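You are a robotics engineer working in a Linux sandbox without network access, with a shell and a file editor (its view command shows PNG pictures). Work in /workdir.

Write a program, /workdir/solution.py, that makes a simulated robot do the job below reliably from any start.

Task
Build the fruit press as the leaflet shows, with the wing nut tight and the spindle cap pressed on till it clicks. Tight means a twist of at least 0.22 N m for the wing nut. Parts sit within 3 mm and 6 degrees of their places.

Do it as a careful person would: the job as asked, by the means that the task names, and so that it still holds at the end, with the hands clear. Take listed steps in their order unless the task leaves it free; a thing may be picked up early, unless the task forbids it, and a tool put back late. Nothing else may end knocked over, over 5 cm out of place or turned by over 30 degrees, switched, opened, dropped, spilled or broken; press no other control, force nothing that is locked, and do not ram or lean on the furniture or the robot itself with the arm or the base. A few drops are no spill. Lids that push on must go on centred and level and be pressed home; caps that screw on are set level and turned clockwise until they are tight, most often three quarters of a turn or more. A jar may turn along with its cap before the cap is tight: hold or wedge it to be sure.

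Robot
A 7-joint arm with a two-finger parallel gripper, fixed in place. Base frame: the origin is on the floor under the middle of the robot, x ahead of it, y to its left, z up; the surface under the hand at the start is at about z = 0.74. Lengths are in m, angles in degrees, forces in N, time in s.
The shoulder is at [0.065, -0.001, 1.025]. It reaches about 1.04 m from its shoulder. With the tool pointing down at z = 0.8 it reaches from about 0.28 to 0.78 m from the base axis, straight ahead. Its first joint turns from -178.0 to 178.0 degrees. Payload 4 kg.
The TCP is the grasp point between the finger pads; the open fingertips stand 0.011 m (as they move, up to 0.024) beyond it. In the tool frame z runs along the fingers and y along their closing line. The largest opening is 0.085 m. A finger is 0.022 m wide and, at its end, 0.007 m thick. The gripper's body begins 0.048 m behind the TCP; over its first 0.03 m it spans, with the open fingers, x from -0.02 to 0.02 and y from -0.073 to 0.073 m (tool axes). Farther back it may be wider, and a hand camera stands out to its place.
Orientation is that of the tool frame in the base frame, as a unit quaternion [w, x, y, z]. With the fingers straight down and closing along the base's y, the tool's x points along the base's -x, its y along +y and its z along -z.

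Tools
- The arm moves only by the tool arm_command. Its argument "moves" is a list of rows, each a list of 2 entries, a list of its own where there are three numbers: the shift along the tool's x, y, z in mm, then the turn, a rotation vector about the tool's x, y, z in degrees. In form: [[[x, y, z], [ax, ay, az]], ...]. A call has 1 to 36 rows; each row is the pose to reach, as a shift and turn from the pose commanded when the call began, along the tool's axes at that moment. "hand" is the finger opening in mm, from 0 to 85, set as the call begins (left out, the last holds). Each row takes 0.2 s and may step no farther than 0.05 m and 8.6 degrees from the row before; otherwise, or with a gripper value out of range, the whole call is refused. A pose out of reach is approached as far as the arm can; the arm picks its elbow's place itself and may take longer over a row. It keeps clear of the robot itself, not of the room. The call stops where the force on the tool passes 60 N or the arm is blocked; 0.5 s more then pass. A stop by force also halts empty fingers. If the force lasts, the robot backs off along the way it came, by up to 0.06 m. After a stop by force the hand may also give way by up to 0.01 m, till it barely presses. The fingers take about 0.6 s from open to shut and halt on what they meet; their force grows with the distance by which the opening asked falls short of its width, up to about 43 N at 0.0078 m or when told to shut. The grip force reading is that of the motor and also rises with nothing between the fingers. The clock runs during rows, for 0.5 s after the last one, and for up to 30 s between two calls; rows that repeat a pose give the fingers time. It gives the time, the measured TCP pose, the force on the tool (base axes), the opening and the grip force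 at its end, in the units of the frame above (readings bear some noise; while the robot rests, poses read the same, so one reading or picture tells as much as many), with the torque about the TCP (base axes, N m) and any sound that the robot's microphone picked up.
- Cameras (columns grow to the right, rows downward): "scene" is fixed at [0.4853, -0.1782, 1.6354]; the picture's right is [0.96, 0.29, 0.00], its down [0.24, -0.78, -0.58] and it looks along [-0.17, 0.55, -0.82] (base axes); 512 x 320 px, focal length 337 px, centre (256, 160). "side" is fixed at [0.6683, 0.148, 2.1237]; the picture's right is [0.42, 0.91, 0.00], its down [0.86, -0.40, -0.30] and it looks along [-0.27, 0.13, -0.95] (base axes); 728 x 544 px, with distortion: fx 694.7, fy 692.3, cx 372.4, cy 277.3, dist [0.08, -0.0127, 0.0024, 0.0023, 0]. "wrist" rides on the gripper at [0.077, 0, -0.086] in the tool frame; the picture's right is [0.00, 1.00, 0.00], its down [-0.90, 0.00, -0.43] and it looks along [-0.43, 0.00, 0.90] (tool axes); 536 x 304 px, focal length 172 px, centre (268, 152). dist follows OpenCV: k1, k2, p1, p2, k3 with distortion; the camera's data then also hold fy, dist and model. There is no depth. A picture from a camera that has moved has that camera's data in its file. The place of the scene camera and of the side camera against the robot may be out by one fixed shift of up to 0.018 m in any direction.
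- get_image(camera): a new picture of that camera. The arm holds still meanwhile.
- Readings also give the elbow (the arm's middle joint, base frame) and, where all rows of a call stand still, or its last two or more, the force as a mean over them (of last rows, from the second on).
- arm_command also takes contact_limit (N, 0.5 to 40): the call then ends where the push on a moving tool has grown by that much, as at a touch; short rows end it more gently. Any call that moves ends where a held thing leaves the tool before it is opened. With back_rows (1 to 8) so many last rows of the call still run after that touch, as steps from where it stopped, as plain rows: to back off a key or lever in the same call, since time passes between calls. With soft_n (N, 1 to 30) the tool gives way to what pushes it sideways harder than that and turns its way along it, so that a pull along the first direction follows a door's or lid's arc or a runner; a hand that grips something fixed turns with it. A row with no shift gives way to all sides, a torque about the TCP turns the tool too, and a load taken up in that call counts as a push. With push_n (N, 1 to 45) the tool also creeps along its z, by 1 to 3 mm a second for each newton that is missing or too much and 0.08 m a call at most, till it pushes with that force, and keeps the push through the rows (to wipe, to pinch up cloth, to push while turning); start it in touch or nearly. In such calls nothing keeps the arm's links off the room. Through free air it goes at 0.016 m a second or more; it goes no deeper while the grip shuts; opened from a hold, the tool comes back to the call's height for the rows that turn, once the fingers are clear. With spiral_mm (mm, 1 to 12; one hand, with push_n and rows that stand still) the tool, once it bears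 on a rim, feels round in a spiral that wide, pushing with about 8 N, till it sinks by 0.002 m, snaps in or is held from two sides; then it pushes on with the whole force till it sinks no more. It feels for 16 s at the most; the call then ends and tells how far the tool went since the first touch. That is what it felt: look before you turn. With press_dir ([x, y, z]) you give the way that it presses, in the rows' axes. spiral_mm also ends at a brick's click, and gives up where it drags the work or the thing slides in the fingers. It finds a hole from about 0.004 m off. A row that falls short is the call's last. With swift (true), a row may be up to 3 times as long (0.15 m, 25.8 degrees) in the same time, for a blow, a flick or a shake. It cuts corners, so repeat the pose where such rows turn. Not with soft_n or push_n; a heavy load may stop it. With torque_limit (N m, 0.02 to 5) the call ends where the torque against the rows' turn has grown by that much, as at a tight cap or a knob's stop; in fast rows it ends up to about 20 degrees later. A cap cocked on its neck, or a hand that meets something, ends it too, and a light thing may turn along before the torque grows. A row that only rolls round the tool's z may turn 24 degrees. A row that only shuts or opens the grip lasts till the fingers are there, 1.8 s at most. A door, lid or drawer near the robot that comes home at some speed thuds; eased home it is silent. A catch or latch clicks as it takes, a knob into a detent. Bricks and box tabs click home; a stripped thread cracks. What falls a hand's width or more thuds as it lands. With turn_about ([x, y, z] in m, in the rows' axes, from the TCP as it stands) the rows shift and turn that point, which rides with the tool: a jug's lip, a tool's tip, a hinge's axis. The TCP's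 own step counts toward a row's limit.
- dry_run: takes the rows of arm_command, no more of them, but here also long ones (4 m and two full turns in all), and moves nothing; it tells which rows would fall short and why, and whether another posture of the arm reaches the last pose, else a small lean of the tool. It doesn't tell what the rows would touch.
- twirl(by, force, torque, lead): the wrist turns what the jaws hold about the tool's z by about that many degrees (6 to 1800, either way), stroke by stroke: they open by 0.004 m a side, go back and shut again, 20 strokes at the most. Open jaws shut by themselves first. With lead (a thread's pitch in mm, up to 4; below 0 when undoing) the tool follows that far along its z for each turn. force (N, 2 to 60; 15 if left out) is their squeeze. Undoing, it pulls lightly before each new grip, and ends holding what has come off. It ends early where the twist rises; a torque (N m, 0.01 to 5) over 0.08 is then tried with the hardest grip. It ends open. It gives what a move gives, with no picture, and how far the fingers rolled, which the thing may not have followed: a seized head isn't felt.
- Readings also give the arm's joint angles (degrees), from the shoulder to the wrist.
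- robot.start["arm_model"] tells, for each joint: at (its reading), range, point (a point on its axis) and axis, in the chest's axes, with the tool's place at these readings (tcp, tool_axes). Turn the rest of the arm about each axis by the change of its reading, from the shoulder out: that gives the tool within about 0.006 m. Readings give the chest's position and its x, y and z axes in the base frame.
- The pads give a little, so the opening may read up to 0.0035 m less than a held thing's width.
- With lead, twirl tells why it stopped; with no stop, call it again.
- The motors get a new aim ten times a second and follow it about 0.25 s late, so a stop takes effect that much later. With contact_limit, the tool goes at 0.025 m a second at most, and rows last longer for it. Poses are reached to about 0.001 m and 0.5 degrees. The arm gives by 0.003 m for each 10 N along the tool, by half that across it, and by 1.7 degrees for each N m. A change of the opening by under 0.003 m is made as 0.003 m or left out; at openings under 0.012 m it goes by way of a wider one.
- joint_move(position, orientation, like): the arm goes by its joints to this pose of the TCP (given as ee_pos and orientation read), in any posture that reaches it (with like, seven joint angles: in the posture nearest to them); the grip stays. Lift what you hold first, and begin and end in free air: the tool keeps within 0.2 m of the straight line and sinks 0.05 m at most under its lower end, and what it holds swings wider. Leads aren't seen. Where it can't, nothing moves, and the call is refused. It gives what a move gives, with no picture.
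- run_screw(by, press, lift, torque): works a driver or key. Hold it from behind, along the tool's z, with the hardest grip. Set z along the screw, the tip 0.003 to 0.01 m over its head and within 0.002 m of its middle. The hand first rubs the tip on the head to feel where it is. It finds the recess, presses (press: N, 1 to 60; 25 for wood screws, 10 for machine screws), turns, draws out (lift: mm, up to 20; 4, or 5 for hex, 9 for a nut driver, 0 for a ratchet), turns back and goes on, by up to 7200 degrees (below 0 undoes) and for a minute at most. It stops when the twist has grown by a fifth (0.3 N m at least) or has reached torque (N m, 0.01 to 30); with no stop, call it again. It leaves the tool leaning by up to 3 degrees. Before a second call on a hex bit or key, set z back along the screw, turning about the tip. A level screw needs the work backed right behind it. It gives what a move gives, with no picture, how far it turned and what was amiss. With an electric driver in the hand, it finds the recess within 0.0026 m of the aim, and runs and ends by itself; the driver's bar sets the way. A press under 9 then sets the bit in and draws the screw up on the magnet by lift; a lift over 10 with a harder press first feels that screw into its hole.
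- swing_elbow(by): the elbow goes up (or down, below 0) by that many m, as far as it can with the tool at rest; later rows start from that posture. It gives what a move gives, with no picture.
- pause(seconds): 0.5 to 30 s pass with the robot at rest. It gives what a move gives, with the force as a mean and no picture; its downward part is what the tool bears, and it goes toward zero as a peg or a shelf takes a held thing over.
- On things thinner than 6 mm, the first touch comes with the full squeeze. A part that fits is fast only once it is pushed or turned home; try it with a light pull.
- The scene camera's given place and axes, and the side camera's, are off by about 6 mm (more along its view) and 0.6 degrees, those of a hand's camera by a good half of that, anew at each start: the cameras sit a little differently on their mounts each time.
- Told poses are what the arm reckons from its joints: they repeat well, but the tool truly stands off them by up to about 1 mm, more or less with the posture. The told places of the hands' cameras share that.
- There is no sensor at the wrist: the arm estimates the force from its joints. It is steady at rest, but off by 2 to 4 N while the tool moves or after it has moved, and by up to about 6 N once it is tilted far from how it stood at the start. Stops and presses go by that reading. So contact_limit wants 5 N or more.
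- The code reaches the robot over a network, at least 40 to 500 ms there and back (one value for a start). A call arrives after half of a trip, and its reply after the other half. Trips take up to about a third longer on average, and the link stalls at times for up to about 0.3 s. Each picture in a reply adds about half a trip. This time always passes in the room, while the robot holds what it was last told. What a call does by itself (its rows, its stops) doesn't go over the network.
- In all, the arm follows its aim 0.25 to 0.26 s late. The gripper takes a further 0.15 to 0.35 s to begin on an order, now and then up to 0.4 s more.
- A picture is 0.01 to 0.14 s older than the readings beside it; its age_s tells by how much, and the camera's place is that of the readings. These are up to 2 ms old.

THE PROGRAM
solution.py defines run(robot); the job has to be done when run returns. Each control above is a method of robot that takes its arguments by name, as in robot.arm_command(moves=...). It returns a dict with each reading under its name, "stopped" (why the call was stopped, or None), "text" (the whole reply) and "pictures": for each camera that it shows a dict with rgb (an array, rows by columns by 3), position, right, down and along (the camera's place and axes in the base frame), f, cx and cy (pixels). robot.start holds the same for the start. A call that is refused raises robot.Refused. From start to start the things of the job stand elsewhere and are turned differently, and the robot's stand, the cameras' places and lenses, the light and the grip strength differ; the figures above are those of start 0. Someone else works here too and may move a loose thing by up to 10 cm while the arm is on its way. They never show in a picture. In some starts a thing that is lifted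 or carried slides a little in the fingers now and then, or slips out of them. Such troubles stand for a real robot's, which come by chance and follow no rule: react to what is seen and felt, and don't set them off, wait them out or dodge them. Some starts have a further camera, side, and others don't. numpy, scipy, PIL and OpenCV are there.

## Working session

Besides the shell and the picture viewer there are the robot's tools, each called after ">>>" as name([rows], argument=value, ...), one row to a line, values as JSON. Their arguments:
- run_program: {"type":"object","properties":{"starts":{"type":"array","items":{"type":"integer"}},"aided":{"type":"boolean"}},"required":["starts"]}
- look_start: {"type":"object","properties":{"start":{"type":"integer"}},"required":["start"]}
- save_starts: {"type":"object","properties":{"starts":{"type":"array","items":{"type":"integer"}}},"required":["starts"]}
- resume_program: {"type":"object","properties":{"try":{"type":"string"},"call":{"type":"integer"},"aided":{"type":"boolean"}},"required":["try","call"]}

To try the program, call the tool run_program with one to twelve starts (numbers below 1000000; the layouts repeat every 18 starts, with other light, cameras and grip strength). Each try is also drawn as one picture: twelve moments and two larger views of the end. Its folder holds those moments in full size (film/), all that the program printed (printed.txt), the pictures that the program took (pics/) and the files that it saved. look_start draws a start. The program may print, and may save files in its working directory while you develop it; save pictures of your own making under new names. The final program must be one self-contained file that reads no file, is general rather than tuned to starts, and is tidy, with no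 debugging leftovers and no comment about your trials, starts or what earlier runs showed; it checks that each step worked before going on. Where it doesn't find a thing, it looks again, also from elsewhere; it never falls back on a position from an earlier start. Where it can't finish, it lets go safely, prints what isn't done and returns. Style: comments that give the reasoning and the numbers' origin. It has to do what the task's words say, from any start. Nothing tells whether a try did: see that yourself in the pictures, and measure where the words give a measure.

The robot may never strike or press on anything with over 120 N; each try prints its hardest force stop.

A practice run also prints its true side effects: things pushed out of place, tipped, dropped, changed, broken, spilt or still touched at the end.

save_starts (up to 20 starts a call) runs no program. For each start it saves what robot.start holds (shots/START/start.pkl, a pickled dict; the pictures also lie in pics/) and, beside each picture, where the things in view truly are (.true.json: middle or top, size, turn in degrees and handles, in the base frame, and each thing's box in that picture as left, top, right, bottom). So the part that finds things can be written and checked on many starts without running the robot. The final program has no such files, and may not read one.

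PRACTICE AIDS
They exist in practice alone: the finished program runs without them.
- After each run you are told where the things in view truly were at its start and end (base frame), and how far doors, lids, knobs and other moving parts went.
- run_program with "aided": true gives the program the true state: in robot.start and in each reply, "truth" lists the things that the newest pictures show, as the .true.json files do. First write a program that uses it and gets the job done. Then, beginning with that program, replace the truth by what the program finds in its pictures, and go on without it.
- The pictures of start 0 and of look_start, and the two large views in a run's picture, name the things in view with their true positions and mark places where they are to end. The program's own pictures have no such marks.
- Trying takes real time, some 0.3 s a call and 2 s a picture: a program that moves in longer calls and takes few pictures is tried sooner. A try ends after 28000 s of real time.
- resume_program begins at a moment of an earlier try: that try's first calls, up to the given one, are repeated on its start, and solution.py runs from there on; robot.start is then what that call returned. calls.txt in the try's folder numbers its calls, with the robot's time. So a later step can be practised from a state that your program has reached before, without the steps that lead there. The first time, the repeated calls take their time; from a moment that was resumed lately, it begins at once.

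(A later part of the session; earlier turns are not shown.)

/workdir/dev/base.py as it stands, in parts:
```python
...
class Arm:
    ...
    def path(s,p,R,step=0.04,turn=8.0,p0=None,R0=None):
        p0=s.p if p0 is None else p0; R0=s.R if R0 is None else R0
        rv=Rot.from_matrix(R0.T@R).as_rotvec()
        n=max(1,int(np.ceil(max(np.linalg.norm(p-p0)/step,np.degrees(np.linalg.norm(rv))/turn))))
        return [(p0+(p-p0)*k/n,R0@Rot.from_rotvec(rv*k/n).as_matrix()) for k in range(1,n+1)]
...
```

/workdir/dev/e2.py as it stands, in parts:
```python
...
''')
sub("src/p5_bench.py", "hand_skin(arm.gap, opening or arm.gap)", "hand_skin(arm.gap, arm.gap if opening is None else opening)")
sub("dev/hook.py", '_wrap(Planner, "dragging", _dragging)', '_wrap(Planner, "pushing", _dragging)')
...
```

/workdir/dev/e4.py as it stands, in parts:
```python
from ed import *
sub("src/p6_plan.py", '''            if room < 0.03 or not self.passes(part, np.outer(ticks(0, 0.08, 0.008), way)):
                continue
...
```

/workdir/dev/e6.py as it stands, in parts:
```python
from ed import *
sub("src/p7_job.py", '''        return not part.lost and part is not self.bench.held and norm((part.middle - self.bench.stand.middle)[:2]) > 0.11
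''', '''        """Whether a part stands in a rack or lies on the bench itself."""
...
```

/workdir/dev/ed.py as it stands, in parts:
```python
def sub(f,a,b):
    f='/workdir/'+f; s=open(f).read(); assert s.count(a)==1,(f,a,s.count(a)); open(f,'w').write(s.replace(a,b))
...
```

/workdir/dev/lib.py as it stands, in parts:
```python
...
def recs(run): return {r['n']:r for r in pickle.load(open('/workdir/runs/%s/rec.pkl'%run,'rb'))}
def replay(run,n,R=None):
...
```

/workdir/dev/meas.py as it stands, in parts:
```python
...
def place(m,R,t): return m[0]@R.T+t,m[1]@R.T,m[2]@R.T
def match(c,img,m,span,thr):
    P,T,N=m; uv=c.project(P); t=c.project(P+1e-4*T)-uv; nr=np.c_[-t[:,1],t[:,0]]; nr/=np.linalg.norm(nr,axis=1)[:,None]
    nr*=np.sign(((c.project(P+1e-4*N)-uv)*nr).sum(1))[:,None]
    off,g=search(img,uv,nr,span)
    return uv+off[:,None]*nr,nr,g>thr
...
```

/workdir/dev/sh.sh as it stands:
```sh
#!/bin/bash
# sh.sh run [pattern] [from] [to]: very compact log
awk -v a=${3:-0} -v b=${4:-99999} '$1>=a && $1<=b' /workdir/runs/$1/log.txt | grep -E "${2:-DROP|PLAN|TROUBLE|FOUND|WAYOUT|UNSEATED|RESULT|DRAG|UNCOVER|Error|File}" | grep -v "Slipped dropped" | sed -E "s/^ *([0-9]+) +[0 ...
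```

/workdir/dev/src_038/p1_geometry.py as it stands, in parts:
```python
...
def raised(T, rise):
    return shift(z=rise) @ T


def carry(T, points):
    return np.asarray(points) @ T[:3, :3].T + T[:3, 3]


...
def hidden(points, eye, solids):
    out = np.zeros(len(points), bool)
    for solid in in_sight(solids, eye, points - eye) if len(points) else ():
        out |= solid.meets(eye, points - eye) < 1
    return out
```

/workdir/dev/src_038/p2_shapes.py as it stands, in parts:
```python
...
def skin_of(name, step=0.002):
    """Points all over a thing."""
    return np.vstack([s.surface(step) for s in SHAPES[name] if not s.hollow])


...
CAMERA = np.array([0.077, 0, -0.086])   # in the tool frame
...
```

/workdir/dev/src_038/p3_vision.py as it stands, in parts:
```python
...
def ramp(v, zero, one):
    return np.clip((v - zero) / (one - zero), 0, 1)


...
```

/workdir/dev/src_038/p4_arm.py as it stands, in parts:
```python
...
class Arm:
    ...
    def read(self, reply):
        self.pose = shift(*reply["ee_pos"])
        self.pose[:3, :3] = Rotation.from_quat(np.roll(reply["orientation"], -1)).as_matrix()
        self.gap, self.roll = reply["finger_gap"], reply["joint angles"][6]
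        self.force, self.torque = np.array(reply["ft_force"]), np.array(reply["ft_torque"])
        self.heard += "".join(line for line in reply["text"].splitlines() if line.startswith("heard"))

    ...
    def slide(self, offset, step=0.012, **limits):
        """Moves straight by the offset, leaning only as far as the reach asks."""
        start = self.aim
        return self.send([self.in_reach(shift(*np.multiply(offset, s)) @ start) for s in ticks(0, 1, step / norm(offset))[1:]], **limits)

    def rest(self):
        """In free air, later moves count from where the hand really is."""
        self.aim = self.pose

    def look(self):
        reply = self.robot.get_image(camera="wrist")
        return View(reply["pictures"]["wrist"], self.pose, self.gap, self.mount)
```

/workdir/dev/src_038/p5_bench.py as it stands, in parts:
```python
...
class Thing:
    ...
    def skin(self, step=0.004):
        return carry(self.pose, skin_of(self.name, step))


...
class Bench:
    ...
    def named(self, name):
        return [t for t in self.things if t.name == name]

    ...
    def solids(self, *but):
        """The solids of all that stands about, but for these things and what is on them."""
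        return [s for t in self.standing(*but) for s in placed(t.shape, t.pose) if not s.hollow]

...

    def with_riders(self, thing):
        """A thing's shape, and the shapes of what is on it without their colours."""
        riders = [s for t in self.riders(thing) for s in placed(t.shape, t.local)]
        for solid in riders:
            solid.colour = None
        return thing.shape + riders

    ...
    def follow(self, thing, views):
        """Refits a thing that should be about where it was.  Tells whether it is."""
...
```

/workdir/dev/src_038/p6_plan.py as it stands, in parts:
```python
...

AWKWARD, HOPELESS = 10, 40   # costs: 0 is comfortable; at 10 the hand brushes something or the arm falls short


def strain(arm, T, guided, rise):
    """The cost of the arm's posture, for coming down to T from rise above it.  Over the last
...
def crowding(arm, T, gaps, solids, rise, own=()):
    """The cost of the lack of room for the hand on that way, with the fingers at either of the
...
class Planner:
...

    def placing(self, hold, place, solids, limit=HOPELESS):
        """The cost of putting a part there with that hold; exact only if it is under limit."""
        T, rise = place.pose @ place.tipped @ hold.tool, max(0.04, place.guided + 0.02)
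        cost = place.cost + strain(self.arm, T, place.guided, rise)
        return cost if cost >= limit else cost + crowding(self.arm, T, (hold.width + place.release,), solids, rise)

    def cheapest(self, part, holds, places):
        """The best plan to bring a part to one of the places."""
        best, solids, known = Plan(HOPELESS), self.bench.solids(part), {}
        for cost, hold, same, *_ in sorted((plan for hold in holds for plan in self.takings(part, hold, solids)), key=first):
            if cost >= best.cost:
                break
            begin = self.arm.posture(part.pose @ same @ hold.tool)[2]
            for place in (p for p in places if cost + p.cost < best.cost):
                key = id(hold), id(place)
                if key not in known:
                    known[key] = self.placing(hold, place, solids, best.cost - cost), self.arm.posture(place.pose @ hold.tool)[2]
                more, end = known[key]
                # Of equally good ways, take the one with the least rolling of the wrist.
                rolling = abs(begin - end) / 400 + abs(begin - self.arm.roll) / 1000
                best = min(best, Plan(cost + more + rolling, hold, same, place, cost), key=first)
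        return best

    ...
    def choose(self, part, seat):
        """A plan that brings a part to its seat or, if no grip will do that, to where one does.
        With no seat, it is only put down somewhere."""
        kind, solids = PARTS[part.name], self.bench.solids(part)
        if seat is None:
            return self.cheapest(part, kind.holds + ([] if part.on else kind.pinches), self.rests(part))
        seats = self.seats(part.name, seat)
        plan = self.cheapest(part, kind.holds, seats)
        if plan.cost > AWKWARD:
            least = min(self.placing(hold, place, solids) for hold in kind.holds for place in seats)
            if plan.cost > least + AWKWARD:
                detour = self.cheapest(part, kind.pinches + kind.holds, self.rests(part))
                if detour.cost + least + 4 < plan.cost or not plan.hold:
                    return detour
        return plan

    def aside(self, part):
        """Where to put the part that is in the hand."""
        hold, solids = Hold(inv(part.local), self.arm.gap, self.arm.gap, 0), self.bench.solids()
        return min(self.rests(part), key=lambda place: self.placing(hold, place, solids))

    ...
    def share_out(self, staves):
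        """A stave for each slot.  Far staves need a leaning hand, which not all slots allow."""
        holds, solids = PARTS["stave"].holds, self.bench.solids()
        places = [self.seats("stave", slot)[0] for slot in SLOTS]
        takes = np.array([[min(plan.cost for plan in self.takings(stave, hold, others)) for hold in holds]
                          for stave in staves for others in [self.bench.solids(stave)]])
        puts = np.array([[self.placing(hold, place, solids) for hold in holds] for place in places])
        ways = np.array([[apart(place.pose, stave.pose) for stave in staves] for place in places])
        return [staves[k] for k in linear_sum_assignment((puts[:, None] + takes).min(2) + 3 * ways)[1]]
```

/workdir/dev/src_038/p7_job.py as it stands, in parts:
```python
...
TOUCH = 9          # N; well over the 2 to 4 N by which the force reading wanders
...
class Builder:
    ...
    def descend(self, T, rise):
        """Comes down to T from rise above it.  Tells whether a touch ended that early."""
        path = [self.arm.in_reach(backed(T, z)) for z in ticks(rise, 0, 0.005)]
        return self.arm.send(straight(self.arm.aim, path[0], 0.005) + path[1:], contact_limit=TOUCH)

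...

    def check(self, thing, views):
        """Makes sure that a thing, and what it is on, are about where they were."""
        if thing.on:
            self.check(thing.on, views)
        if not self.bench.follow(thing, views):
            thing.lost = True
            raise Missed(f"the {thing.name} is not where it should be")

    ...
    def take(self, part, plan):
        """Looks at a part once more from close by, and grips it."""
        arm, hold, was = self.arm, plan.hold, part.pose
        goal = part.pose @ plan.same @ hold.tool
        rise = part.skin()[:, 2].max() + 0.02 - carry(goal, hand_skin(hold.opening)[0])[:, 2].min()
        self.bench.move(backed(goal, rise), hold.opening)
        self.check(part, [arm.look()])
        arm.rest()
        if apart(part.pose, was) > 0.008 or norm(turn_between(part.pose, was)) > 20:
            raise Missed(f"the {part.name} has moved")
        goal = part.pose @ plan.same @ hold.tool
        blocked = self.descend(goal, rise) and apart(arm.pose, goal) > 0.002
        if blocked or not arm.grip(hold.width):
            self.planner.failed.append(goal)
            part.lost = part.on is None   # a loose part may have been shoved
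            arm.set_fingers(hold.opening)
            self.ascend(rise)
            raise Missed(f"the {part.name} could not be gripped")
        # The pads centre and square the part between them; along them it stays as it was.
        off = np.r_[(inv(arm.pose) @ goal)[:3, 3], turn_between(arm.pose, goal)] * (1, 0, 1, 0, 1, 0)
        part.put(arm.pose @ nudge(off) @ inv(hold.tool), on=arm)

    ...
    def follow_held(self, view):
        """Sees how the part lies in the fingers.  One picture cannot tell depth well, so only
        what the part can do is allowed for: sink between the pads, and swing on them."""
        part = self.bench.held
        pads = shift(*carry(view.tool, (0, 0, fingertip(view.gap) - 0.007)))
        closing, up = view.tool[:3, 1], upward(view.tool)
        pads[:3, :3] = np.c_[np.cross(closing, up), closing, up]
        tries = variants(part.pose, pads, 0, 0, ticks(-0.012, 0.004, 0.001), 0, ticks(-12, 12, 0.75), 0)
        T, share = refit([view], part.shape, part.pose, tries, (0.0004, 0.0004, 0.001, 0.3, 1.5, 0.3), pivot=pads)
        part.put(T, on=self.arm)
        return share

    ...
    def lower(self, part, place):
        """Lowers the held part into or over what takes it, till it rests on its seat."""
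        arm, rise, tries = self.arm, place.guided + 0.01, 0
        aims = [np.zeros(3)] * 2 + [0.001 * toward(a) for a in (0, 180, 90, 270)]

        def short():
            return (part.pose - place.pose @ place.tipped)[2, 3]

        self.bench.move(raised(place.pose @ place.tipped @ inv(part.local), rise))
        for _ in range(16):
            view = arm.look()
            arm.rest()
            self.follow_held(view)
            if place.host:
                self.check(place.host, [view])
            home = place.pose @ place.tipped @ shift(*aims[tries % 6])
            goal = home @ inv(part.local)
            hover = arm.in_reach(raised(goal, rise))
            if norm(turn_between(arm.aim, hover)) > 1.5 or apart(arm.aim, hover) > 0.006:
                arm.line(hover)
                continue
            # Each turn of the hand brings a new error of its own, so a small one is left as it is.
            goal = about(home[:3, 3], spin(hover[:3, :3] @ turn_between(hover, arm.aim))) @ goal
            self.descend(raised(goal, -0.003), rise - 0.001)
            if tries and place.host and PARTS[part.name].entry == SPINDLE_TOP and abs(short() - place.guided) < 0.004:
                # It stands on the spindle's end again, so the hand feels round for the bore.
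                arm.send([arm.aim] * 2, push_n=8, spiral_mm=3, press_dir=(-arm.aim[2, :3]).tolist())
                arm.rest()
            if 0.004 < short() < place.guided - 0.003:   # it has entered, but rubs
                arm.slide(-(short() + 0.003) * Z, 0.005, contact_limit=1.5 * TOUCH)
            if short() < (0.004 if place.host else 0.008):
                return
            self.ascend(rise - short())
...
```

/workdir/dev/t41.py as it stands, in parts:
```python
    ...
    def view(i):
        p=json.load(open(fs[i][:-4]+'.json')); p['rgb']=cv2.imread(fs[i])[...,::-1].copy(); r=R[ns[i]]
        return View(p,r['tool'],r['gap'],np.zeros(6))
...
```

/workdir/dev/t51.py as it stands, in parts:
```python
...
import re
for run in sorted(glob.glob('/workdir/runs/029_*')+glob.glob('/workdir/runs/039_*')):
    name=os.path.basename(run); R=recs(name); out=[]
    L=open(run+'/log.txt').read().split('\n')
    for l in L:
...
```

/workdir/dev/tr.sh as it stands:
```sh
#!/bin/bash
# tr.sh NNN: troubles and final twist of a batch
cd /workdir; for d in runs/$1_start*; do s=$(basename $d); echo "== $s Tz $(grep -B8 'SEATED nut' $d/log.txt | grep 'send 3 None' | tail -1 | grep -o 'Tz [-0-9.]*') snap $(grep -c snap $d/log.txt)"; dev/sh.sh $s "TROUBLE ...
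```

```bash
cd /workdir/dev; cat > e17.py <<'E'
from ed import *
sub("src/p6_plan.py",'''    def placing(self, hold, place, solids, limit=HOPELESS):
        """The cost of putting a part there with that hold; exact only if it is under limit."""
        T, rise = place.pose @ place.tipped @ hold.tool, max(0.04, place.guided + 0.02)
        cost = place.cost + strain(self.arm, T, place.guided, rise)
        return cost if cost >= limit else cost + crowding(self.arm, T, (hold.width + place.release,), solids, rise)
''','''    def placing(self, name, hold, place, solids, limit=HOPELESS):
        """The cost of putting a part there with that hold; exact only if it is under limit."""
        T, rise = place.pose @ place.tipped @ hold.tool, max(0.04, place.guided + 0.02)
        cost = place.cost + strain(self.arm, T, place.guided, rise)
        if cost < limit:
            # The spindle must not stand between the camera and the part when that is aimed.
            hover = raised(place.pose @ place.tipped, place.guided + HOVER)
            cost += 8 * ramp(hidden(carry(hover, skin_of(name, 0.02)), carry(hover @ hold.tool, CAMERA), solids).mean(), 0.1, 0.6)
            cost += crowding(self.arm, T, (hold.width + place.release,), solids, rise)
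        return cost
''')
sub("src/p6_plan.py","self.placing(hold, place, solids, best.cost - cost)","self.placing(part.name, hold, place, solids, best.cost - cost)")
sub("src/p6_plan.py","least = min(self.placing(hold, place, solids)","least = min(self.placing(part.name, hold, place, solids)")
sub("src/p6_plan.py","key=lambda place: self.placing(hold, place, solids))","key=lambda place: self.placing(part.name, hold, place, solids))")
sub("src/p6_plan.py","[[self.placing(hold, place, solids) for hold in holds]",'[[self.placing("stave", hold, place, solids) for hold in holds]')
sub("src/p6_plan.py","the arm falls short\n","the arm falls short\nHOVER = 0.01                 # how far over what takes it a part is held for a last look\n")
sub("src/p5_bench.py",'''    def with_riders(self''','''    def shows(self, thing, view):
        """Whether other things leave enough of a thing in sight to fit it."""
        return hidden(thing.skin(0.01), view.eye, self.solids(thing)).mean() < 0.6

    def with_riders(self''')
sub("src/p7_job.py",'''    def check(self, thing, views):
        """Makes sure that a thing, and what it is on, are about where they were."""
        if thing.on:
            self.check(thing.on, views)
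        if not self.bench.follow(thing, views):
            thing.lost = True
''','''    def check(self, thing, view):
        """Makes sure that a thing, if any, and what it is on, are about where they were."""
        if thing is None:
            return
        self.check(thing.on, view)
        if not self.bench.follow(thing, [view]):
            thing.lost = True
''')
sub("src/p7_job.py",'''        self.check(part, [arm.look()])
        arm.rest()
''','''        view = arm.look()
        arm.rest()
        self.check(part if self.bench.shows(part, view) else part.on, view)   # if it is hidden, the grip will tell
''')
sub("src/p7_job.py",'''        self.check(part, [arm.look()])

    def put_aside''','''        self.check(part, arm.look())

    def put_aside''')
sub("src/p7_job.py",'''            self.follow_held(view)
            if place.host:
                self.check(place.host, [view])
''','''            if self.bench.shows(part, view):
                self.follow_held(view)
            self.check(place.host, view)
''')
sub("src/p7_job.py","(0.0004, 0.0004, 0.001, 0.3, 1.5, 0.3), pivot=pads)","(0.0004, 0.0004, 0.001, 0.3, 1.5, 0.3), self.bench.solids(), pads)")
sub("src/p7_job.py","place.guided + 0.01, 0","place.guided + HOVER, 0")
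sub("src/p7_job.py",'''            self.descend(raised(goal, -0.003), rise - 0.001)
''','''            if not self.descend(raised(goal, -0.003), rise - 0.001) and short() < -0.002:
                arm.slide(-0.015 * Z, 0.003, contact_limit=TOUCH)   # nothing has held it up yet
''')
E
python3 e17.py; cd ..; ./mk.sh dev/hook.py; cd dev; cat > t53.py <<'E'
from lib import *
import re
for run in sorted(glob.glob('/workdir/runs/039_*')):
    name=os.path.basename(run); R=recs(name); out=[]
    L=open(run+'/log.txt').read().split('\n'); take=False
    for l in L:
        m=re.match(r'\s*(\d+)\s+\S+\s+follow (\w+) (True|False).*\) \[(.*?)\] ',l)
        if 'PLAN' in l: take=True
        if not m or m[2] in('stand','rack') or not take: continue
        take=False
        n=int(m[1]); v,b=replay(name,n,R); c=np.array([float(x) for x in m[4].split()])
        t=min(b.named(m[2]),key=lambda t:norm(t.middle-c)); h=hidden(t.skin(0.01),v.eye,b.solids(t)).mean()
        if h>0.25 or m[3]=='False': out.append('%d %s %s h%.2f'%(n,m[2],m[3][0],h))
    print(name,out)
E
python3 t53.py
```

```text
2133 solution.py
039_start5004 ['20 disc F h0.00']
039_start5005 []
039_start5006 []
039_start5007 ['233 nut F h0.00']
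039_start5008 []
039_start5009 ['155 stave F h0.77', '174 stave T h0.76', '184 stave F h0.88', '203 stave F h0.82', '222 stave F h0.94', '241 stave F h0.82', '280 stave F h0.98', '300 stave F h1.00', '320 stave F h1.00', '340 stave F h1.00', '585 stave T h0.77']
039_start5016 []
039_start5017 []
039_start5018 []
039_start5019 ['250 collar F h0.00']
039_start5020 []
039_start5021 ['198 plate F h0.00']
```

>>> run_program(starts=[5009,113,5010,5011,5012,5013,5014,5015,5022,5023,5024,5025])

```text
start 5009: the program ran to its end; ended at 664 s after 328 calls; force stops 0; side effects: none; picture: runs/040_start5009/film.png
truly, at the start (base frame, m): press stand middle [0.487, 0.532, 0.847], turned -129.0 degrees; drain disc middle [0.342, 0.409, 0.752], turned -19.0 degrees; pressing plate middle [0.807, 0.279, 0.782], turned -156.0 degrees; basket hoop middle [0.247, 0.84, 0.748], turned -118.0 degrees; pressing block middle [0.658, 0.126, 0.75], turned -110.0 degrees; thrust collar middle [0.105, 0.545, 0.745], turned -8.0 degrees; oak stave middle [0.362, 0.689, 0.793], turned -45.0 degrees; oak stave middle [0.672, 0.36, 0.793], turned -40.0 degrees; oak stave middle [0.269, 0.596, 0.793], turned -45.0 degrees; oak stave middle [0.587, 0.259, 0.793], turned -40.0 degrees; oak stave middle [0.7, 0.394, 0.793], turned -40.0 degrees; oak stave middle [0.3, 0.627, 0.793], turned -45.0 degrees; oak stave middle [0.615, 0.293, 0.793], turned -40.0 degrees; oak stave middle [0.206, 0.534, 0.793], turned -45.0 degrees; oak stave middle [0.331, 0.658, 0.793], turned -45.0 degrees; oak stave middle [0.644, 0.327, 0.793], turned -40.0 degrees
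truly, at the end (base frame, m): press stand middle [0.487, 0.532, 0.847], turned -129.0 degrees; drain disc middle [0.497, 0.525, 0.794], turned -29.0 degrees; pressing plate middle [0.498, 0.524, 0.848], turned -150.0 degrees; basket hoop middle [0.498, 0.525, 0.872], turned -157.0 degrees; pressing block middle [0.498, 0.525, 0.901], turned 52.0 degrees; thrust collar middle [0.498, 0.525, 0.916], turned -48.0 degrees; oak stave middle [0.534, 0.57, 0.829], turned -38.0 degrees; oak stave middle [0.555, 0.516, 0.829], turned -99.0 degrees; oak stave middle [0.453, 0.561, 0.829], turned 51.0 degrees; oak stave middle [0.489, 0.467, 0.829], turned -9.0 degrees; oak stave middle [0.552, 0.545, 0.829], turned -68.0 degrees; oak stave middle [0.476, 0.579, 0.829], turned 22.0 degrees; oak stave middle [0.519, 0.47, 0.829], turned 21.0 degrees; oak stave middle [0.443, 0.503, 0.829], turned -69.0 degrees; oak stave middle [0.506, 0.582, 0.829], turned -9.0 degrees; oak stave middle [0.543, 0.488, 0.829], turned -129.0 degrees
The fruit press is built.
t 664

start 113: the program ran to its end; ended at 636 s after 327 calls; force stops 0; side effects: none; picture: runs/040_start113/film.png
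truly, at the start (base frame, m): press stand middle [0.488, 0.532, 0.847], turned -129.0 degrees; drain disc middle [0.343, 0.409, 0.752], turned -19.0 degrees; pressing plate middle [0.807, 0.279, 0.782], turned -156.0 degrees; basket hoop middle [0.247, 0.84, 0.748], turned -118.0 degrees; pressing block middle [0.658, 0.126, 0.75], turned -110.0 degrees; thrust collar middle [0.105, 0.545, 0.745], turned -8.0 degrees; oak stave middle [0.363, 0.689, 0.793], turned -45.0 degrees; oak stave middle [0.672, 0.36, 0.793], turned -40.0 degrees; oak stave middle [0.269, 0.596, 0.793], turned -45.0 degrees; oak stave middle [0.587, 0.259, 0.793], turned -40.0 degrees; oak stave middle [0.701, 0.394, 0.793], turned -40.0 degrees; oak stave middle [0.3, 0.627, 0.793], turned -45.0 degrees; oak stave middle [0.616, 0.293, 0.793], turned -40.0 degrees; oak stave middle [0.206, 0.534, 0.793], turned -45.0 degrees; oak stave middle [0.331, 0.658, 0.793], turned -45.0 degrees; oak stave middle [0.644, 0.326, 0.793], turned -40.0 degrees
truly, at the end (base frame, m): press stand middle [0.488, 0.532, 0.847], turned -129.0 degrees; drain disc middle [0.497, 0.525, 0.794], turned -30.0 degrees; pressing plate middle [0.498, 0.524, 0.848], turned -150.0 degrees; basket hoop middle [0.498, 0.524, 0.872], turned -158.0 degrees; pressing block middle [0.499, 0.525, 0.901], turned 51.0 degrees; thrust collar middle [0.498, 0.525, 0.916], turned -49.0 degrees; oak stave middle [0.534, 0.569, 0.829], turned -38.0 degrees; oak stave middle [0.555, 0.515, 0.829], turned -99.0 degrees; oak stave middle [0.452, 0.561, 0.829], turned 51.0 degrees; oak stave middle [0.489, 0.467, 0.829], turned -8.0 degrees; oak stave middle [0.552, 0.545, 0.829], turned -69.0 degrees; oak stave middle [0.477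, 0.578, 0.829], turned 21.0 degrees; oak stave middle [0.519, 0.47, 0.829], turned 21.0 degrees; oak stave middle [0.443, 0.503, 0.829], turned -69.0 degrees; oak stave middle [0.507, 0.582, 0.829], turned -9.0 degrees; oak stave middle [0.543, 0.488, 0.829], turned -128.0 degrees
The fruit press is built.
t 636

start 5010: the program ran to its end; ended at 887 s after 389 calls; force stops 0; side effects: none; picture: runs/040_start5010/film.png
truly, at the start (base frame, m): press stand middle [0.329, 0.562, 0.847], turned -122.0 degrees; drain disc middle [0.147, 0.473, 0.752], turned -73.0 degrees; pressing plate middle [0.717, 0.301, 0.782], turned 105.0 degrees; basket hoop middle [0.052, 0.759, 0.748], turned 79.0 degrees; pressing block middle [0.489, 0.422, 0.75], turned -123.0 degrees; thrust collar middle [0.36, 0.21, 0.745], turned -136.0 degrees; oak stave middle [0.216, 0.702, 0.793], turned -43.0 degrees; oak stave middle [0.582, 0.344, 0.793], turned -57.0 degrees; oak stave middle [0.126, 0.605, 0.793], turned -43.0 degrees; oak stave middle [0.471, 0.272, 0.793], turned -57.0 degrees; oak stave middle [0.619, 0.368, 0.793], turned -57.0 degrees; oak stave middle [0.156, 0.637, 0.793], turned -43.0 degrees; oak stave middle [0.508, 0.296, 0.793], turned -57.0 degrees; oak stave middle [0.066, 0.54, 0.793], turned -43.0 degrees; oak stave middle [0.186, 0.669, 0.793], turned -43.0 degrees; oak stave middle [0.545, 0.32, 0.793], turned -57.0 degrees
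truly, at the end (base frame, m): press stand middle [0.329, 0.562, 0.847], turned -122.0 degrees; drain disc middle [0.34, 0.555, 0.794], turned -58.0 degrees; pressing plate middle [0.34, 0.554, 0.848], turned 124.0 degrees; basket hoop middle [0.34, 0.554, 0.872], turned 91.0 degrees; pressing block middle [0.341, 0.555, 0.901], turned -122.0 degrees; thrust collar middle [0.34, 0.555, 0.916], turned -108.0 degrees; oak stave middle [0.313, 0.606, 0.829], turned -153.0 degrees; oak stave middle [0.398, 0.552, 0.829], turned -92.0 degrees; oak stave middle [0.291, 0.586, 0.829], turned 59.0 degrees; oak stave middle [0.337, 0.497, 0.829], turned -3.0 degrees; oak stave middle [0.391, 0.582, 0.829], turned -63.0 degrees; oak stave middle [0.371, 0.604, 0.829], turned -32.0 degrees; oak stave middle [0.367, 0.503, 0.829], turned -152.0 degrees; oak stave middle [0.288, 0.527, 0.829], turned -62.0 degrees; oak stave middle [0.342, 0.613, 0.829], turned -2.0 degrees; oak stave middle [0.389, 0.524, 0.829], turned -122.0 degrees
The fruit press is built.
t 887

start 5011: the program ran to its end; ended at 774 s after 372 calls; force stops 0; side effects: none; picture: runs/040_start5011/film.png
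truly, at the start (base frame, m): press stand middle [0.428, 0.474, 0.847], turned -44.0 degrees; drain disc middle [0.194, 0.414, 0.752], turned -41.0 degrees; pressing plate middle [0.652, 0.116, 0.782], turned 3.0 degrees; basket hoop middle [0.104, 0.764, 0.748], turned -158.0 degrees; pressing block middle [0.73, 0.309, 0.75], turned 172.0 degrees; thrust collar middle [0.31, 0.341, 0.745], turned 88.0 degrees; oak stave middle [0.335, 0.745, 0.793], turned -28.0 degrees; oak stave middle [0.613, 0.367, 0.793], turned -34.0 degrees; oak stave middle [0.273, 0.628, 0.793], turned -28.0 degrees; oak stave middle [0.539, 0.258, 0.793], turned -34.0 degrees; oak stave middle [0.638, 0.404, 0.793], turned -34.0 degrees; oak stave middle [0.294, 0.667, 0.793], turned -28.0 degrees; oak stave middle [0.564, 0.295, 0.793], turned -34.0 degrees; oak stave middle [0.232, 0.551, 0.793], turned -28.0 degrees; oak stave middle [0.314, 0.706, 0.793], turned -28.0 degrees; oak stave middle [0.588, 0.331, 0.793], turned -34.0 degrees
truly, at the end (base frame, m): press stand middle [0.428, 0.474, 0.847], turned -44.0 degrees; drain disc middle [0.437, 0.484, 0.794], turned -41.0 degrees; pressing plate middle [0.438, 0.484, 0.848], turned 78.0 degrees; basket hoop middle [0.438, 0.484, 0.872], turned 158.0 degrees; pressing block middle [0.438, 0.484, 0.901], turned 136.0 degrees; thrust collar middle [0.438, 0.484, 0.916], turned 44.0 degrees; oak stave middle [0.395, 0.524, 0.829], turned -134.0 degrees; oak stave middle [0.478, 0.525, 0.829], turned -44.0 degrees; oak stave middle [0.452, 0.54, 0.829], turned -14.0 degrees; oak stave middle [0.453, 0.428, 0.829], turned 16.0 degrees; oak stave middle [0.493, 0.5, 0.829], turned 106.0 degrees; oak stave middle [0.397, 0.442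, 0.829], turned -44.0 degrees; oak stave middle [0.479, 0.443, 0.829], turned -134.0 degrees; oak stave middle [0.381, 0.468, 0.829], turned -74.0 degrees; oak stave middle [0.421, 0.539, 0.829], turned -164.0 degrees; oak stave middle [0.494, 0.47, 0.829], turned -104.0 degrees
The fruit press is built.
t 774

start 5012: the program ran to its end; ended at 663 s after 333 calls; force stops 0; side effects: none; picture: runs/040_start5012/film.png
truly, at the start (base frame, m): press stand middle [0.378, 0.497, 0.847], turned -50.0 degrees; drain disc middle [0.155, 0.439, 0.752], turned -39.0 degrees; pressing plate middle [0.511, 0.043, 0.782], turned 143.0 degrees; basket hoop middle [-0.014, 0.733, 0.748], turned -12.0 degrees; pressing block middle [0.309, 0.31, 0.75], turned -12.0 degrees; thrust collar middle [0.201, 0.537, 0.745], turned 38.0 degrees; oak stave middle [0.207, 0.697, 0.793], turned -38.0 degrees; oak stave middle [0.656, 0.303, 0.793], turned -56.0 degrees; oak stave middle [0.125, 0.593, 0.793], turned -38.0 degrees; oak stave middle [0.547, 0.228, 0.793], turned -56.0 degrees; oak stave middle [0.692, 0.327, 0.793], turned -56.0 degrees; oak stave middle [0.152, 0.628, 0.793], turned -38.0 degrees; oak stave middle [0.583, 0.253, 0.793], turned -56.0 degrees; oak stave middle [0.071, 0.524, 0.793], turned -38.0 degrees; oak stave middle [0.18, 0.662, 0.793], turned -38.0 degrees; oak stave middle [0.619, 0.278, 0.793], turned -56.0 degrees
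truly, at the end (base frame, m): press stand middle [0.378, 0.497, 0.847], turned -50.0 degrees; drain disc middle [0.387, 0.506, 0.794], turned -41.0 degrees; pressing plate middle [0.388, 0.505, 0.848], turned -147.0 degrees; basket hoop middle [0.389, 0.506, 0.872], turned -48.0 degrees; pressing block middle [0.389, 0.505, 0.901], turned -50.0 degrees; thrust collar middle [0.389, 0.505, 0.916], turned 17.0 degrees; oak stave middle [0.378, 0.563, 0.829], turned -170.0 degrees; oak stave middle [0.433, 0.543, 0.829], turned -50.0 degrees; oak stave middle [0.333, 0.525, 0.829], turned -111.0 degrees; oak stave middle [0.425, 0.461, 0.829], turned -141.0 degrees; oak stave middle [0.368, 0.451, 0.829], turned -19.0 degrees; oak stave middle [0.351, 0.551, 0.829], turned 40.0 degrees; oak stave middle [0.443, 0.486, 0.829], turned -110.0 degrees; oak stave middle [0.344, 0.469, 0.829], turned -50.0 degrees; oak stave middle [0.408, 0.56, 0.829], turned -20.0 degrees; oak stave middle [0.445, 0.516, 0.829], turned -80.0 degrees
The fruit press is built.
t 662

start 5013: the program ran to its end; ended at 702 s after 359 calls; force stops 0; side effects: none; picture: runs/040_start5013/film.png
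truly, at the start (base frame, m): press stand middle [0.45, 0.441, 0.847], turned -38.0 degrees; drain disc middle [0.144, 0.413, 0.752], turned -47.0 degrees; pressing plate middle [0.617, 0.073, 0.782], turned 69.0 degrees; basket hoop middle [0.038, 0.655, 0.748], turned 37.0 degrees; pressing block middle [0.483, 0.265, 0.75], turned 44.0 degrees; thrust collar middle [0.327, 0.605, 0.745], turned -33.0 degrees; oak stave middle [0.292, 0.707, 0.793], turned -38.0 degrees; oak stave middle [0.592, 0.259, 0.793], turned -48.0 degrees; oak stave middle [0.211, 0.603, 0.793], turned -38.0 degrees; oak stave middle [0.494, 0.171, 0.793], turned -48.0 degrees; oak stave middle [0.625, 0.288, 0.793], turned -48.0 degrees; oak stave middle [0.238, 0.638, 0.793], turned -38.0 degrees; oak stave middle [0.527, 0.2, 0.793], turned -48.0 degrees; oak stave middle [0.157, 0.533, 0.793], turned -38.0 degrees; oak stave middle [0.265, 0.673, 0.793], turned -38.0 degrees; oak stave middle [0.559, 0.23, 0.793], turned -48.0 degrees
truly, at the end (base frame, m): press stand middle [0.45, 0.441, 0.847], turned -38.0 degrees; drain disc middle [0.458, 0.451, 0.794], turned -129.0 degrees; pressing plate middle [0.458, 0.451, 0.848], turned 136.0 degrees; basket hoop middle [0.458, 0.451, 0.872], turned -16.0 degrees; pressing block middle [0.458, 0.451, 0.901], turned 142.0 degrees; thrust collar middle [0.458, 0.452, 0.916], turned -41.0 degrees; oak stave middle [0.404, 0.429, 0.829], turned -68.0 degrees; oak stave middle [0.516, 0.443, 0.829], turned -98.0 degrees; oak stave middle [0.436, 0.505, 0.829], turned 22.0 degrees; oak stave middle [0.451, 0.394, 0.829], turned -8.0 degrees; oak stave middle [0.512, 0.473, 0.829], turned -67.0 degrees; oak stave middle [0.466, 0.509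, 0.829], turned -8.0 degrees; oak stave middle [0.48, 0.398, 0.829], turned 22.0 degrees; oak stave middle [0.401, 0.459, 0.829], turned -98.0 degrees; oak stave middle [0.494, 0.497, 0.829], turned -38.0 degrees; oak stave middle [0.504, 0.416, 0.829], turned -128.0 degrees
The fruit press is built.
t 702

start 5014: the program ran to its end; ended at 682 s after 343 calls; force stops 0; side effects: none; picture: runs/040_start5014/film.png
truly, at the start (base frame, m): press stand middle [0.424, 0.436, 0.847], turned -50.0 degrees; drain disc middle [0.2, 0.372, 0.752], turned -39.0 degrees; pressing plate middle [0.654, 0.054, 0.782], turned -43.0 degrees; basket hoop middle [0.067, 0.655, 0.748], turned -88.0 degrees; pressing block middle [0.731, 0.301, 0.75], turned 9.0 degrees; thrust collar middle [0.374, 0.144, 0.745], turned 33.0 degrees; oak stave middle [0.33, 0.66, 0.793], turned -46.0 degrees; oak stave middle [0.538, 0.318, 0.793], turned -43.0 degrees; oak stave middle [0.235, 0.568, 0.793], turned -46.0 degrees; oak stave middle [0.448, 0.222, 0.793], turned -43.0 degrees; oak stave middle [0.569, 0.35, 0.793], turned -43.0 degrees; oak stave middle [0.266, 0.599, 0.793], turned -46.0 degrees; oak stave middle [0.478, 0.254, 0.793], turned -43.0 degrees; oak stave middle [0.171, 0.507, 0.793], turned -46.0 degrees; oak stave middle [0.298, 0.629, 0.793], turned -46.0 degrees; oak stave middle [0.508, 0.286, 0.793], turned -43.0 degrees
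truly, at the end (base frame, m): press stand middle [0.424, 0.436, 0.847], turned -50.0 degrees; drain disc middle [0.434, 0.445, 0.794], turned -14.0 degrees; pressing plate middle [0.434, 0.444, 0.848], turned 18.0 degrees; basket hoop middle [0.435, 0.444, 0.872], turned -138.0 degrees; pressing block middle [0.435, 0.444, 0.901], turned -50.0 degrees; thrust collar middle [0.434, 0.444, 0.916], turned 63.0 degrees; oak stave middle [0.424, 0.502, 0.829], turned -170.0 degrees; oak stave middle [0.488, 0.424, 0.829], turned -110.0 degrees; oak stave middle [0.397, 0.489, 0.829], turned 40.0 degrees; oak stave middle [0.414, 0.39, 0.829], turned -20.0 degrees; oak stave middle [0.491, 0.454, 0.829], turned -80.0 degrees; oak stave middle [0.478, 0.482, 0.829], turned -50.0 degrees; oak stave middle [0.443, 0.387, 0.829], turned 10.0 degrees; oak stave middle [0.376, 0.434, 0.829], turned -80.0 degrees; oak stave middle [0.453, 0.499, 0.829], turned -20.0 degrees; oak stave middle [0.471, 0.4, 0.829], turned -141.0 degrees
The fruit press is built.
t 682

start 5015: the program ran to its end; ended at 745 s after 367 calls; force stops 0; side effects: none; picture: runs/040_start5015/film.png
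truly, at the start (base frame, m): press stand middle [0.358, 0.601, 0.847], turned 55.0 degrees; drain disc middle [0.202, 0.447, 0.752], turned -38.0 degrees; pressing plate middle [0.73, 0.249, 0.782], turned -144.0 degrees; basket hoop middle [-0.041, 0.731, 0.748], turned -126.0 degrees; pressing block middle [0.431, 0.367, 0.75], turned -50.0 degrees; thrust collar middle [0.08, 0.477, 0.745], turned -149.0 degrees; oak stave middle [0.258, 0.784, 0.793], turned -38.0 degrees; oak stave middle [0.575, 0.372, 0.793], turned -42.0 degrees; oak stave middle [0.176, 0.68, 0.793], turned -38.0 degrees; oak stave middle [0.486, 0.274, 0.793], turned -42.0 degrees; oak stave middle [0.605, 0.405, 0.793], turned -42.0 degrees; oak stave middle [0.203, 0.715, 0.793], turned -38.0 degrees; oak stave middle [0.516, 0.307, 0.793], turned -42.0 degrees; oak stave middle [0.122, 0.611, 0.793], turned -38.0 degrees; oak stave middle [0.23, 0.749, 0.793], turned -38.0 degrees; oak stave middle [0.545, 0.34, 0.793], turned -42.0 degrees
truly, at the end (base frame, m): press stand middle [0.358, 0.601, 0.847], turned 55.0 degrees; drain disc middle [0.347, 0.609, 0.794], turned -41.0 degrees; pressing plate middle [0.346, 0.608, 0.848], turned -89.0 degrees; basket hoop middle [0.347, 0.609, 0.872], turned -159.0 degrees; pressing block middle [0.347, 0.608, 0.901], turned -125.0 degrees; thrust collar middle [0.347, 0.608, 0.916], turned -168.0 degrees; oak stave middle [0.314, 0.56, 0.829], turned -34.0 degrees; oak stave middle [0.38, 0.656, 0.829], turned -34.0 degrees; oak stave middle [0.322, 0.661, 0.829], turned 25.0 degrees; oak stave middle [0.372, 0.556, 0.829], turned 24.0 degrees; oak stave middle [0.399, 0.633, 0.829], turned -65.0 degrees; oak stave middle [0.352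, 0.666, 0.829], turned -4.0 degrees; oak stave middle [0.395, 0.575, 0.829], turned -125.0 degrees; oak stave middle [0.294, 0.583, 0.829], turned -65.0 degrees; oak stave middle [0.299, 0.641, 0.829], turned -124.0 degrees; oak stave middle [0.405, 0.604, 0.829], turned -95.0 degrees
The fruit press is built.
t 745

start 5022: the program ran to its end; ended at 701 s after 347 calls; force stops 0; side effects: none; picture: runs/040_start5022/film.png
truly, at the start (base frame, m): press stand middle [0.337, 0.479, 0.847], turned -45.0 degrees; drain disc middle [0.146, 0.418, 0.752], turned -35.0 degrees; pressing plate middle [0.551, 0.105, 0.782], turned -156.0 degrees; basket hoop middle [0.061, 0.736, 0.748], turned -133.0 degrees; pressing block middle [0.426, 0.34, 0.75], turned -136.0 degrees; thrust collar middle [0.205, 0.57, 0.745], turned -10.0 degrees; oak stave middle [0.22, 0.682, 0.793], turned -53.0 degrees; oak stave middle [0.491, 0.283, 0.793], turned -45.0 degrees; oak stave middle [0.115, 0.602, 0.793], turned -53.0 degrees; oak stave middle [0.397, 0.19, 0.793], turned -45.0 degrees; oak stave middle [0.522, 0.314, 0.793], turned -45.0 degrees; oak stave middle [0.15, 0.629, 0.793], turned -53.0 degrees; oak stave middle [0.428, 0.221, 0.793], turned -45.0 degrees; oak stave middle [0.045, 0.549, 0.793], turned -53.0 degrees; oak stave middle [0.185, 0.656, 0.793], turned -53.0 degrees; oak stave middle [0.459, 0.252, 0.793], turned -45.0 degrees
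truly, at the end (base frame, m): press stand middle [0.321, 0.408, 0.847], turned -46.0 degrees; drain disc middle [0.33, 0.418, 0.794], turned -82.0 degrees; pressing plate middle [0.33, 0.417, 0.848], turned -95.0 degrees; basket hoop middle [0.331, 0.418, 0.872], turned -180.0 degrees; pressing block middle [0.33, 0.418, 0.901], turned -45.0 degrees; thrust collar middle [0.33, 0.418, 0.916], turned -25.0 degrees; oak stave middle [0.371, 0.457, 0.829], turned -46.0 degrees; oak stave middle [0.386, 0.401, 0.829], turned -106.0 degrees; oak stave middle [0.289, 0.459, 0.829], turned -136.0 degrees; oak stave middle [0.314, 0.361, 0.829], turned -16.0 degrees; oak stave middle [0.386, 0.431, 0.829], turned -76.0 degrees; oak stave middle [0.315, 0.473, 0.829], turned 15.0 degrees; oak stave middle [0.344, 0.361, 0.829], turned 14.0 degrees; oak stave middle [0.274, 0.403, 0.829], turned -76.0 degrees; oak stave middle [0.345, 0.473, 0.829], turned -16.0 degrees; oak stave middle [0.371, 0.376, 0.829], turned -136.0 degrees
The fruit press is built.
t 701

start 5023: the program ran to its end; ended at 915 s after 381 calls; force stops 0; side effects: none; picture: runs/040_start5023/film.png
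truly, at the start (base frame, m): press stand middle [0.37, 0.515, 0.847], turned -147.0 degrees; drain disc middle [0.387, 0.211, 0.752], turned 68.0 degrees; pressing plate middle [0.64, 0.152, 0.782], turned -100.0 degrees; basket hoop middle [0.051, 0.776, 0.748], turned 52.0 degrees; pressing block middle [0.562, 0.46, 0.75], turned 67.0 degrees; thrust collar middle [0.014, 0.631, 0.745], turned 130.0 degrees; oak stave middle [0.238, 0.71, 0.793], turned -44.0 degrees; oak stave middle [0.617, 0.389, 0.793], turned -45.0 degrees; oak stave middle [0.146, 0.615, 0.793], turned -44.0 degrees; oak stave middle [0.524, 0.296, 0.793], turned -45.0 degrees; oak stave middle [0.648, 0.421, 0.793], turned -45.0 degrees; oak stave middle [0.177, 0.647, 0.793], turned -44.0 degrees; oak stave middle [0.555, 0.327, 0.793], turned -45.0 degrees; oak stave middle [0.085, 0.552, 0.793], turned -44.0 degrees; oak stave middle [0.207, 0.678, 0.793], turned -44.0 degrees; oak stave middle [0.586, 0.358, 0.793], turned -45.0 degrees
truly, at the end (base frame, m): press stand middle [0.37, 0.515, 0.847], turned -147.0 degrees; drain disc middle [0.377, 0.503, 0.794], turned 87.0 degrees; pressing plate middle [0.378, 0.504, 0.848], turned -36.0 degrees; basket hoop middle [0.377, 0.504, 0.872], turned 11.0 degrees; pressing block middle [0.378, 0.503, 0.901], turned 34.0 degrees; thrust collar middle [0.377, 0.504, 0.916], turned 89.0 degrees; oak stave middle [0.403, 0.556, 0.829], turned 154.0 degrees; oak stave middle [0.425, 0.536, 0.829], turned -56.0 degrees; oak stave middle [0.325, 0.53, 0.829], turned -117.0 degrees; oak stave middle [0.409, 0.455, 0.829], turned -147.0 degrees; oak stave middle [0.351, 0.452, 0.829], turned -26.0 degrees; oak stave middle [0.345, 0.552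, 0.829], turned 33.0 degrees; oak stave middle [0.429, 0.478, 0.829], turned -116.0 degrees; oak stave middle [0.328, 0.472, 0.829], turned -57.0 degrees; oak stave middle [0.373, 0.562, 0.829], turned 3.0 degrees; oak stave middle [0.435, 0.508, 0.829], turned -87.0 degrees
The fruit press is built.
t 914

start 5024: the program ran to its end; ended at 948 s after 428 calls; force stops 0; side effects: none; picture: runs/040_start5024/film.png
truly, at the start (base frame, m): press stand middle [0.435, 0.518, 0.847], turned -46.0 degrees; drain disc middle [0.259, 0.429, 0.752], turned 148.0 degrees; pressing plate middle [0.67, 0.153, 0.782], turned -28.0 degrees; basket hoop middle [0.08, 0.732, 0.748], turned 110.0 degrees; pressing block middle [0.598, 0.456, 0.75], turned -15.0 degrees; thrust collar middle [0.339, 0.637, 0.745], turned 16.0 degrees; oak stave middle [0.308, 0.718, 0.793], turned -45.0 degrees; oak stave middle [0.687, 0.357, 0.793], turned -46.0 degrees; oak stave middle [0.214, 0.624, 0.793], turned -45.0 degrees; oak stave middle [0.592, 0.266, 0.793], turned -46.0 degrees; oak stave middle [0.719, 0.388, 0.793], turned -46.0 degrees; oak stave middle [0.245, 0.655, 0.793], turned -45.0 degrees; oak stave middle [0.624, 0.296, 0.793], turned -46.0 degrees; oak stave middle [0.152, 0.562, 0.793], turned -45.0 degrees; oak stave middle [0.276, 0.687, 0.793], turned -45.0 degrees; oak stave middle [0.656, 0.327, 0.793], turned -46.0 degrees
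truly, at the end (base frame, m): press stand middle [0.436, 0.518, 0.847], turned -46.0 degrees; drain disc middle [0.445, 0.527, 0.794], turned 132.0 degrees; pressing plate middle [0.446, 0.527, 0.848], turned 46.0 degrees; basket hoop middle [0.446, 0.527, 0.872], turned 79.0 degrees; pressing block middle [0.446, 0.526, 0.901], turned -46.0 degrees; thrust collar middle [0.446, 0.528, 0.916], turned 6.0 degrees; oak stave middle [0.403, 0.487, 0.829], turned -46.0 degrees; oak stave middle [0.487, 0.567, 0.829], turned -46.0 degrees; oak stave middle [0.405, 0.569, 0.829], turned -136.0 degrees; oak stave middle [0.485, 0.485, 0.829], turned -135.0 degrees; oak stave middle [0.429, 0.471, 0.829], turned -17.0 degrees; oak stave middle [0.431, 0.584, 0.829], turned 14.0 degrees; oak stave middle [0.501, 0.511, 0.829], turned -106.0 degrees; oak stave middle [0.389, 0.513, 0.829], turned -77.0 degrees; oak stave middle [0.461, 0.583, 0.829], turned -16.0 degrees; oak stave middle [0.501, 0.541, 0.829], turned -76.0 degrees
The fruit press is built.
t 948

start 5025: the program ran to its end; ended at 728 s after 357 calls; force stops 0; side effects: none; picture: runs/040_start5025/film.png
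truly, at the start (base frame, m): press stand middle [0.423, 0.511, 0.847], turned 21.0 degrees; drain disc middle [0.225, 0.388, 0.752], turned -50.0 degrees; pressing plate middle [0.731, 0.106, 0.782], turned 146.0 degrees; basket hoop middle [0.076, 0.741, 0.748], turned 87.0 degrees; pressing block middle [0.508, 0.357, 0.75], turned 43.0 degrees; thrust collar middle [0.382, 0.254, 0.745], turned -76.0 degrees; oak stave middle [0.256, 0.629, 0.793], turned -42.0 degrees; oak stave middle [0.617, 0.247, 0.793], turned -45.0 degrees; oak stave middle [0.167, 0.531, 0.793], turned -42.0 degrees; oak stave middle [0.524, 0.153, 0.793], turned -45.0 degrees; oak stave middle [0.648, 0.278, 0.793], turned -45.0 degrees; oak stave middle [0.197, 0.564, 0.793], turned -42.0 degrees; oak stave middle [0.555, 0.184, 0.793], turned -45.0 degrees; oak stave middle [0.108, 0.466, 0.793], turned -42.0 degrees; oak stave middle [0.227, 0.596, 0.793], turned -42.0 degrees; oak stave middle [0.586, 0.216, 0.793], turned -45.0 degrees
truly, at the end (base frame, m): press stand middle [0.423, 0.512, 0.847], turned 21.0 degrees; drain disc middle [0.418, 0.523, 0.794], turned -66.0 degrees; pressing plate middle [0.418, 0.523, 0.848], turned -179.0 degrees; basket hoop middle [0.419, 0.524, 0.872], turned 47.0 degrees; pressing block middle [0.42, 0.524, 0.901], turned 21.0 degrees; thrust collar middle [0.42, 0.523, 0.916], turned -47.0 degrees; oak stave middle [0.428, 0.581, 0.829], turned -10.0 degrees; oak stave middle [0.455, 0.569, 0.829], turned -41.0 degrees; oak stave middle [0.362, 0.533, 0.829], turned -99.0 degrees; oak stave middle [0.439, 0.47, 0.829], turned 21.0 degrees; oak stave middle [0.473, 0.544, 0.829], turned -69.0 degrees; oak stave middle [0.374, 0.561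, 0.829], turned 51.0 degrees; oak stave middle [0.464, 0.487, 0.829], turned -129.0 degrees; oak stave middle [0.381, 0.479, 0.829], turned -39.0 degrees; oak stave middle [0.398, 0.578, 0.829], turned 21.0 degrees; oak stave middle [0.476, 0.514, 0.829], turned -99.0 degrees
The fruit press is built.
t 728
```

```bash
cd /workdir; dev/tr.sh 040; cp -r src dev/src_040
```

```text
== 040_start113 Tz Tz 0.7 snap 1
== 040_start5009 Tz Tz 0.72 snap 1
== 040_start5010 Tz Tz 0.74 snap 1
92 TROUBLE Slipped a part has slipped
109 stave FOUND [.4715 .4849 .745 ] 90 (- -)
== 040_start5011 Tz Tz 0.82 snap 1
59 TROUBLE Slipped a part has slipped
76 stave FOUND [.579 .542 .745] 90 (- -)
== 040_start5012 Tz Tz 0.87 snap 1
== 040_start5013 Tz Tz 0.74 snap 1
191 TROUBLE Missed the hoop is not where it should be
208 hoop FOUND [-.0207 .6504 .7482] 0 (- -)
== 040_start5014 Tz Tz 0.71 snap 1
== 040_start5015 Tz Tz 0.79 snap 1
20 TROUBLE Missed the disc is not where it should be
37 disc FOUND [.261 .3902 .752 ] 0 (- -)
== 040_start5022 Tz Tz 0.91 snap 1
== 040_start5023 Tz Tz 0.8 snap 1
223 DRAGPLAN block 19.3 (0 ([.6226 .3393 .767 ]) ([.0689 .0579 . ])) 2.4s
223 DRAG block
243 block FOUND [.5623 .4613 .75 ] 0 (- -)
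== 040_start5024 Tz Tz 0.67 snap 1
107 TROUBLE Slipped a part has slipped
124 stave FOUND [.2136 .6242 .7935] 0 ('rack' -)
185 TROUBLE Slipped a part has slipped
202 stave FOUND [.5287 .4023 .745 ] 90 (- -)
== 040_start5025 Tz Tz 0.68 snap 1
20 TROUBLE Missed the disc is not where it should be
37 disc FOUND [.2724 .3261 .752 ] 0 (- -)
```

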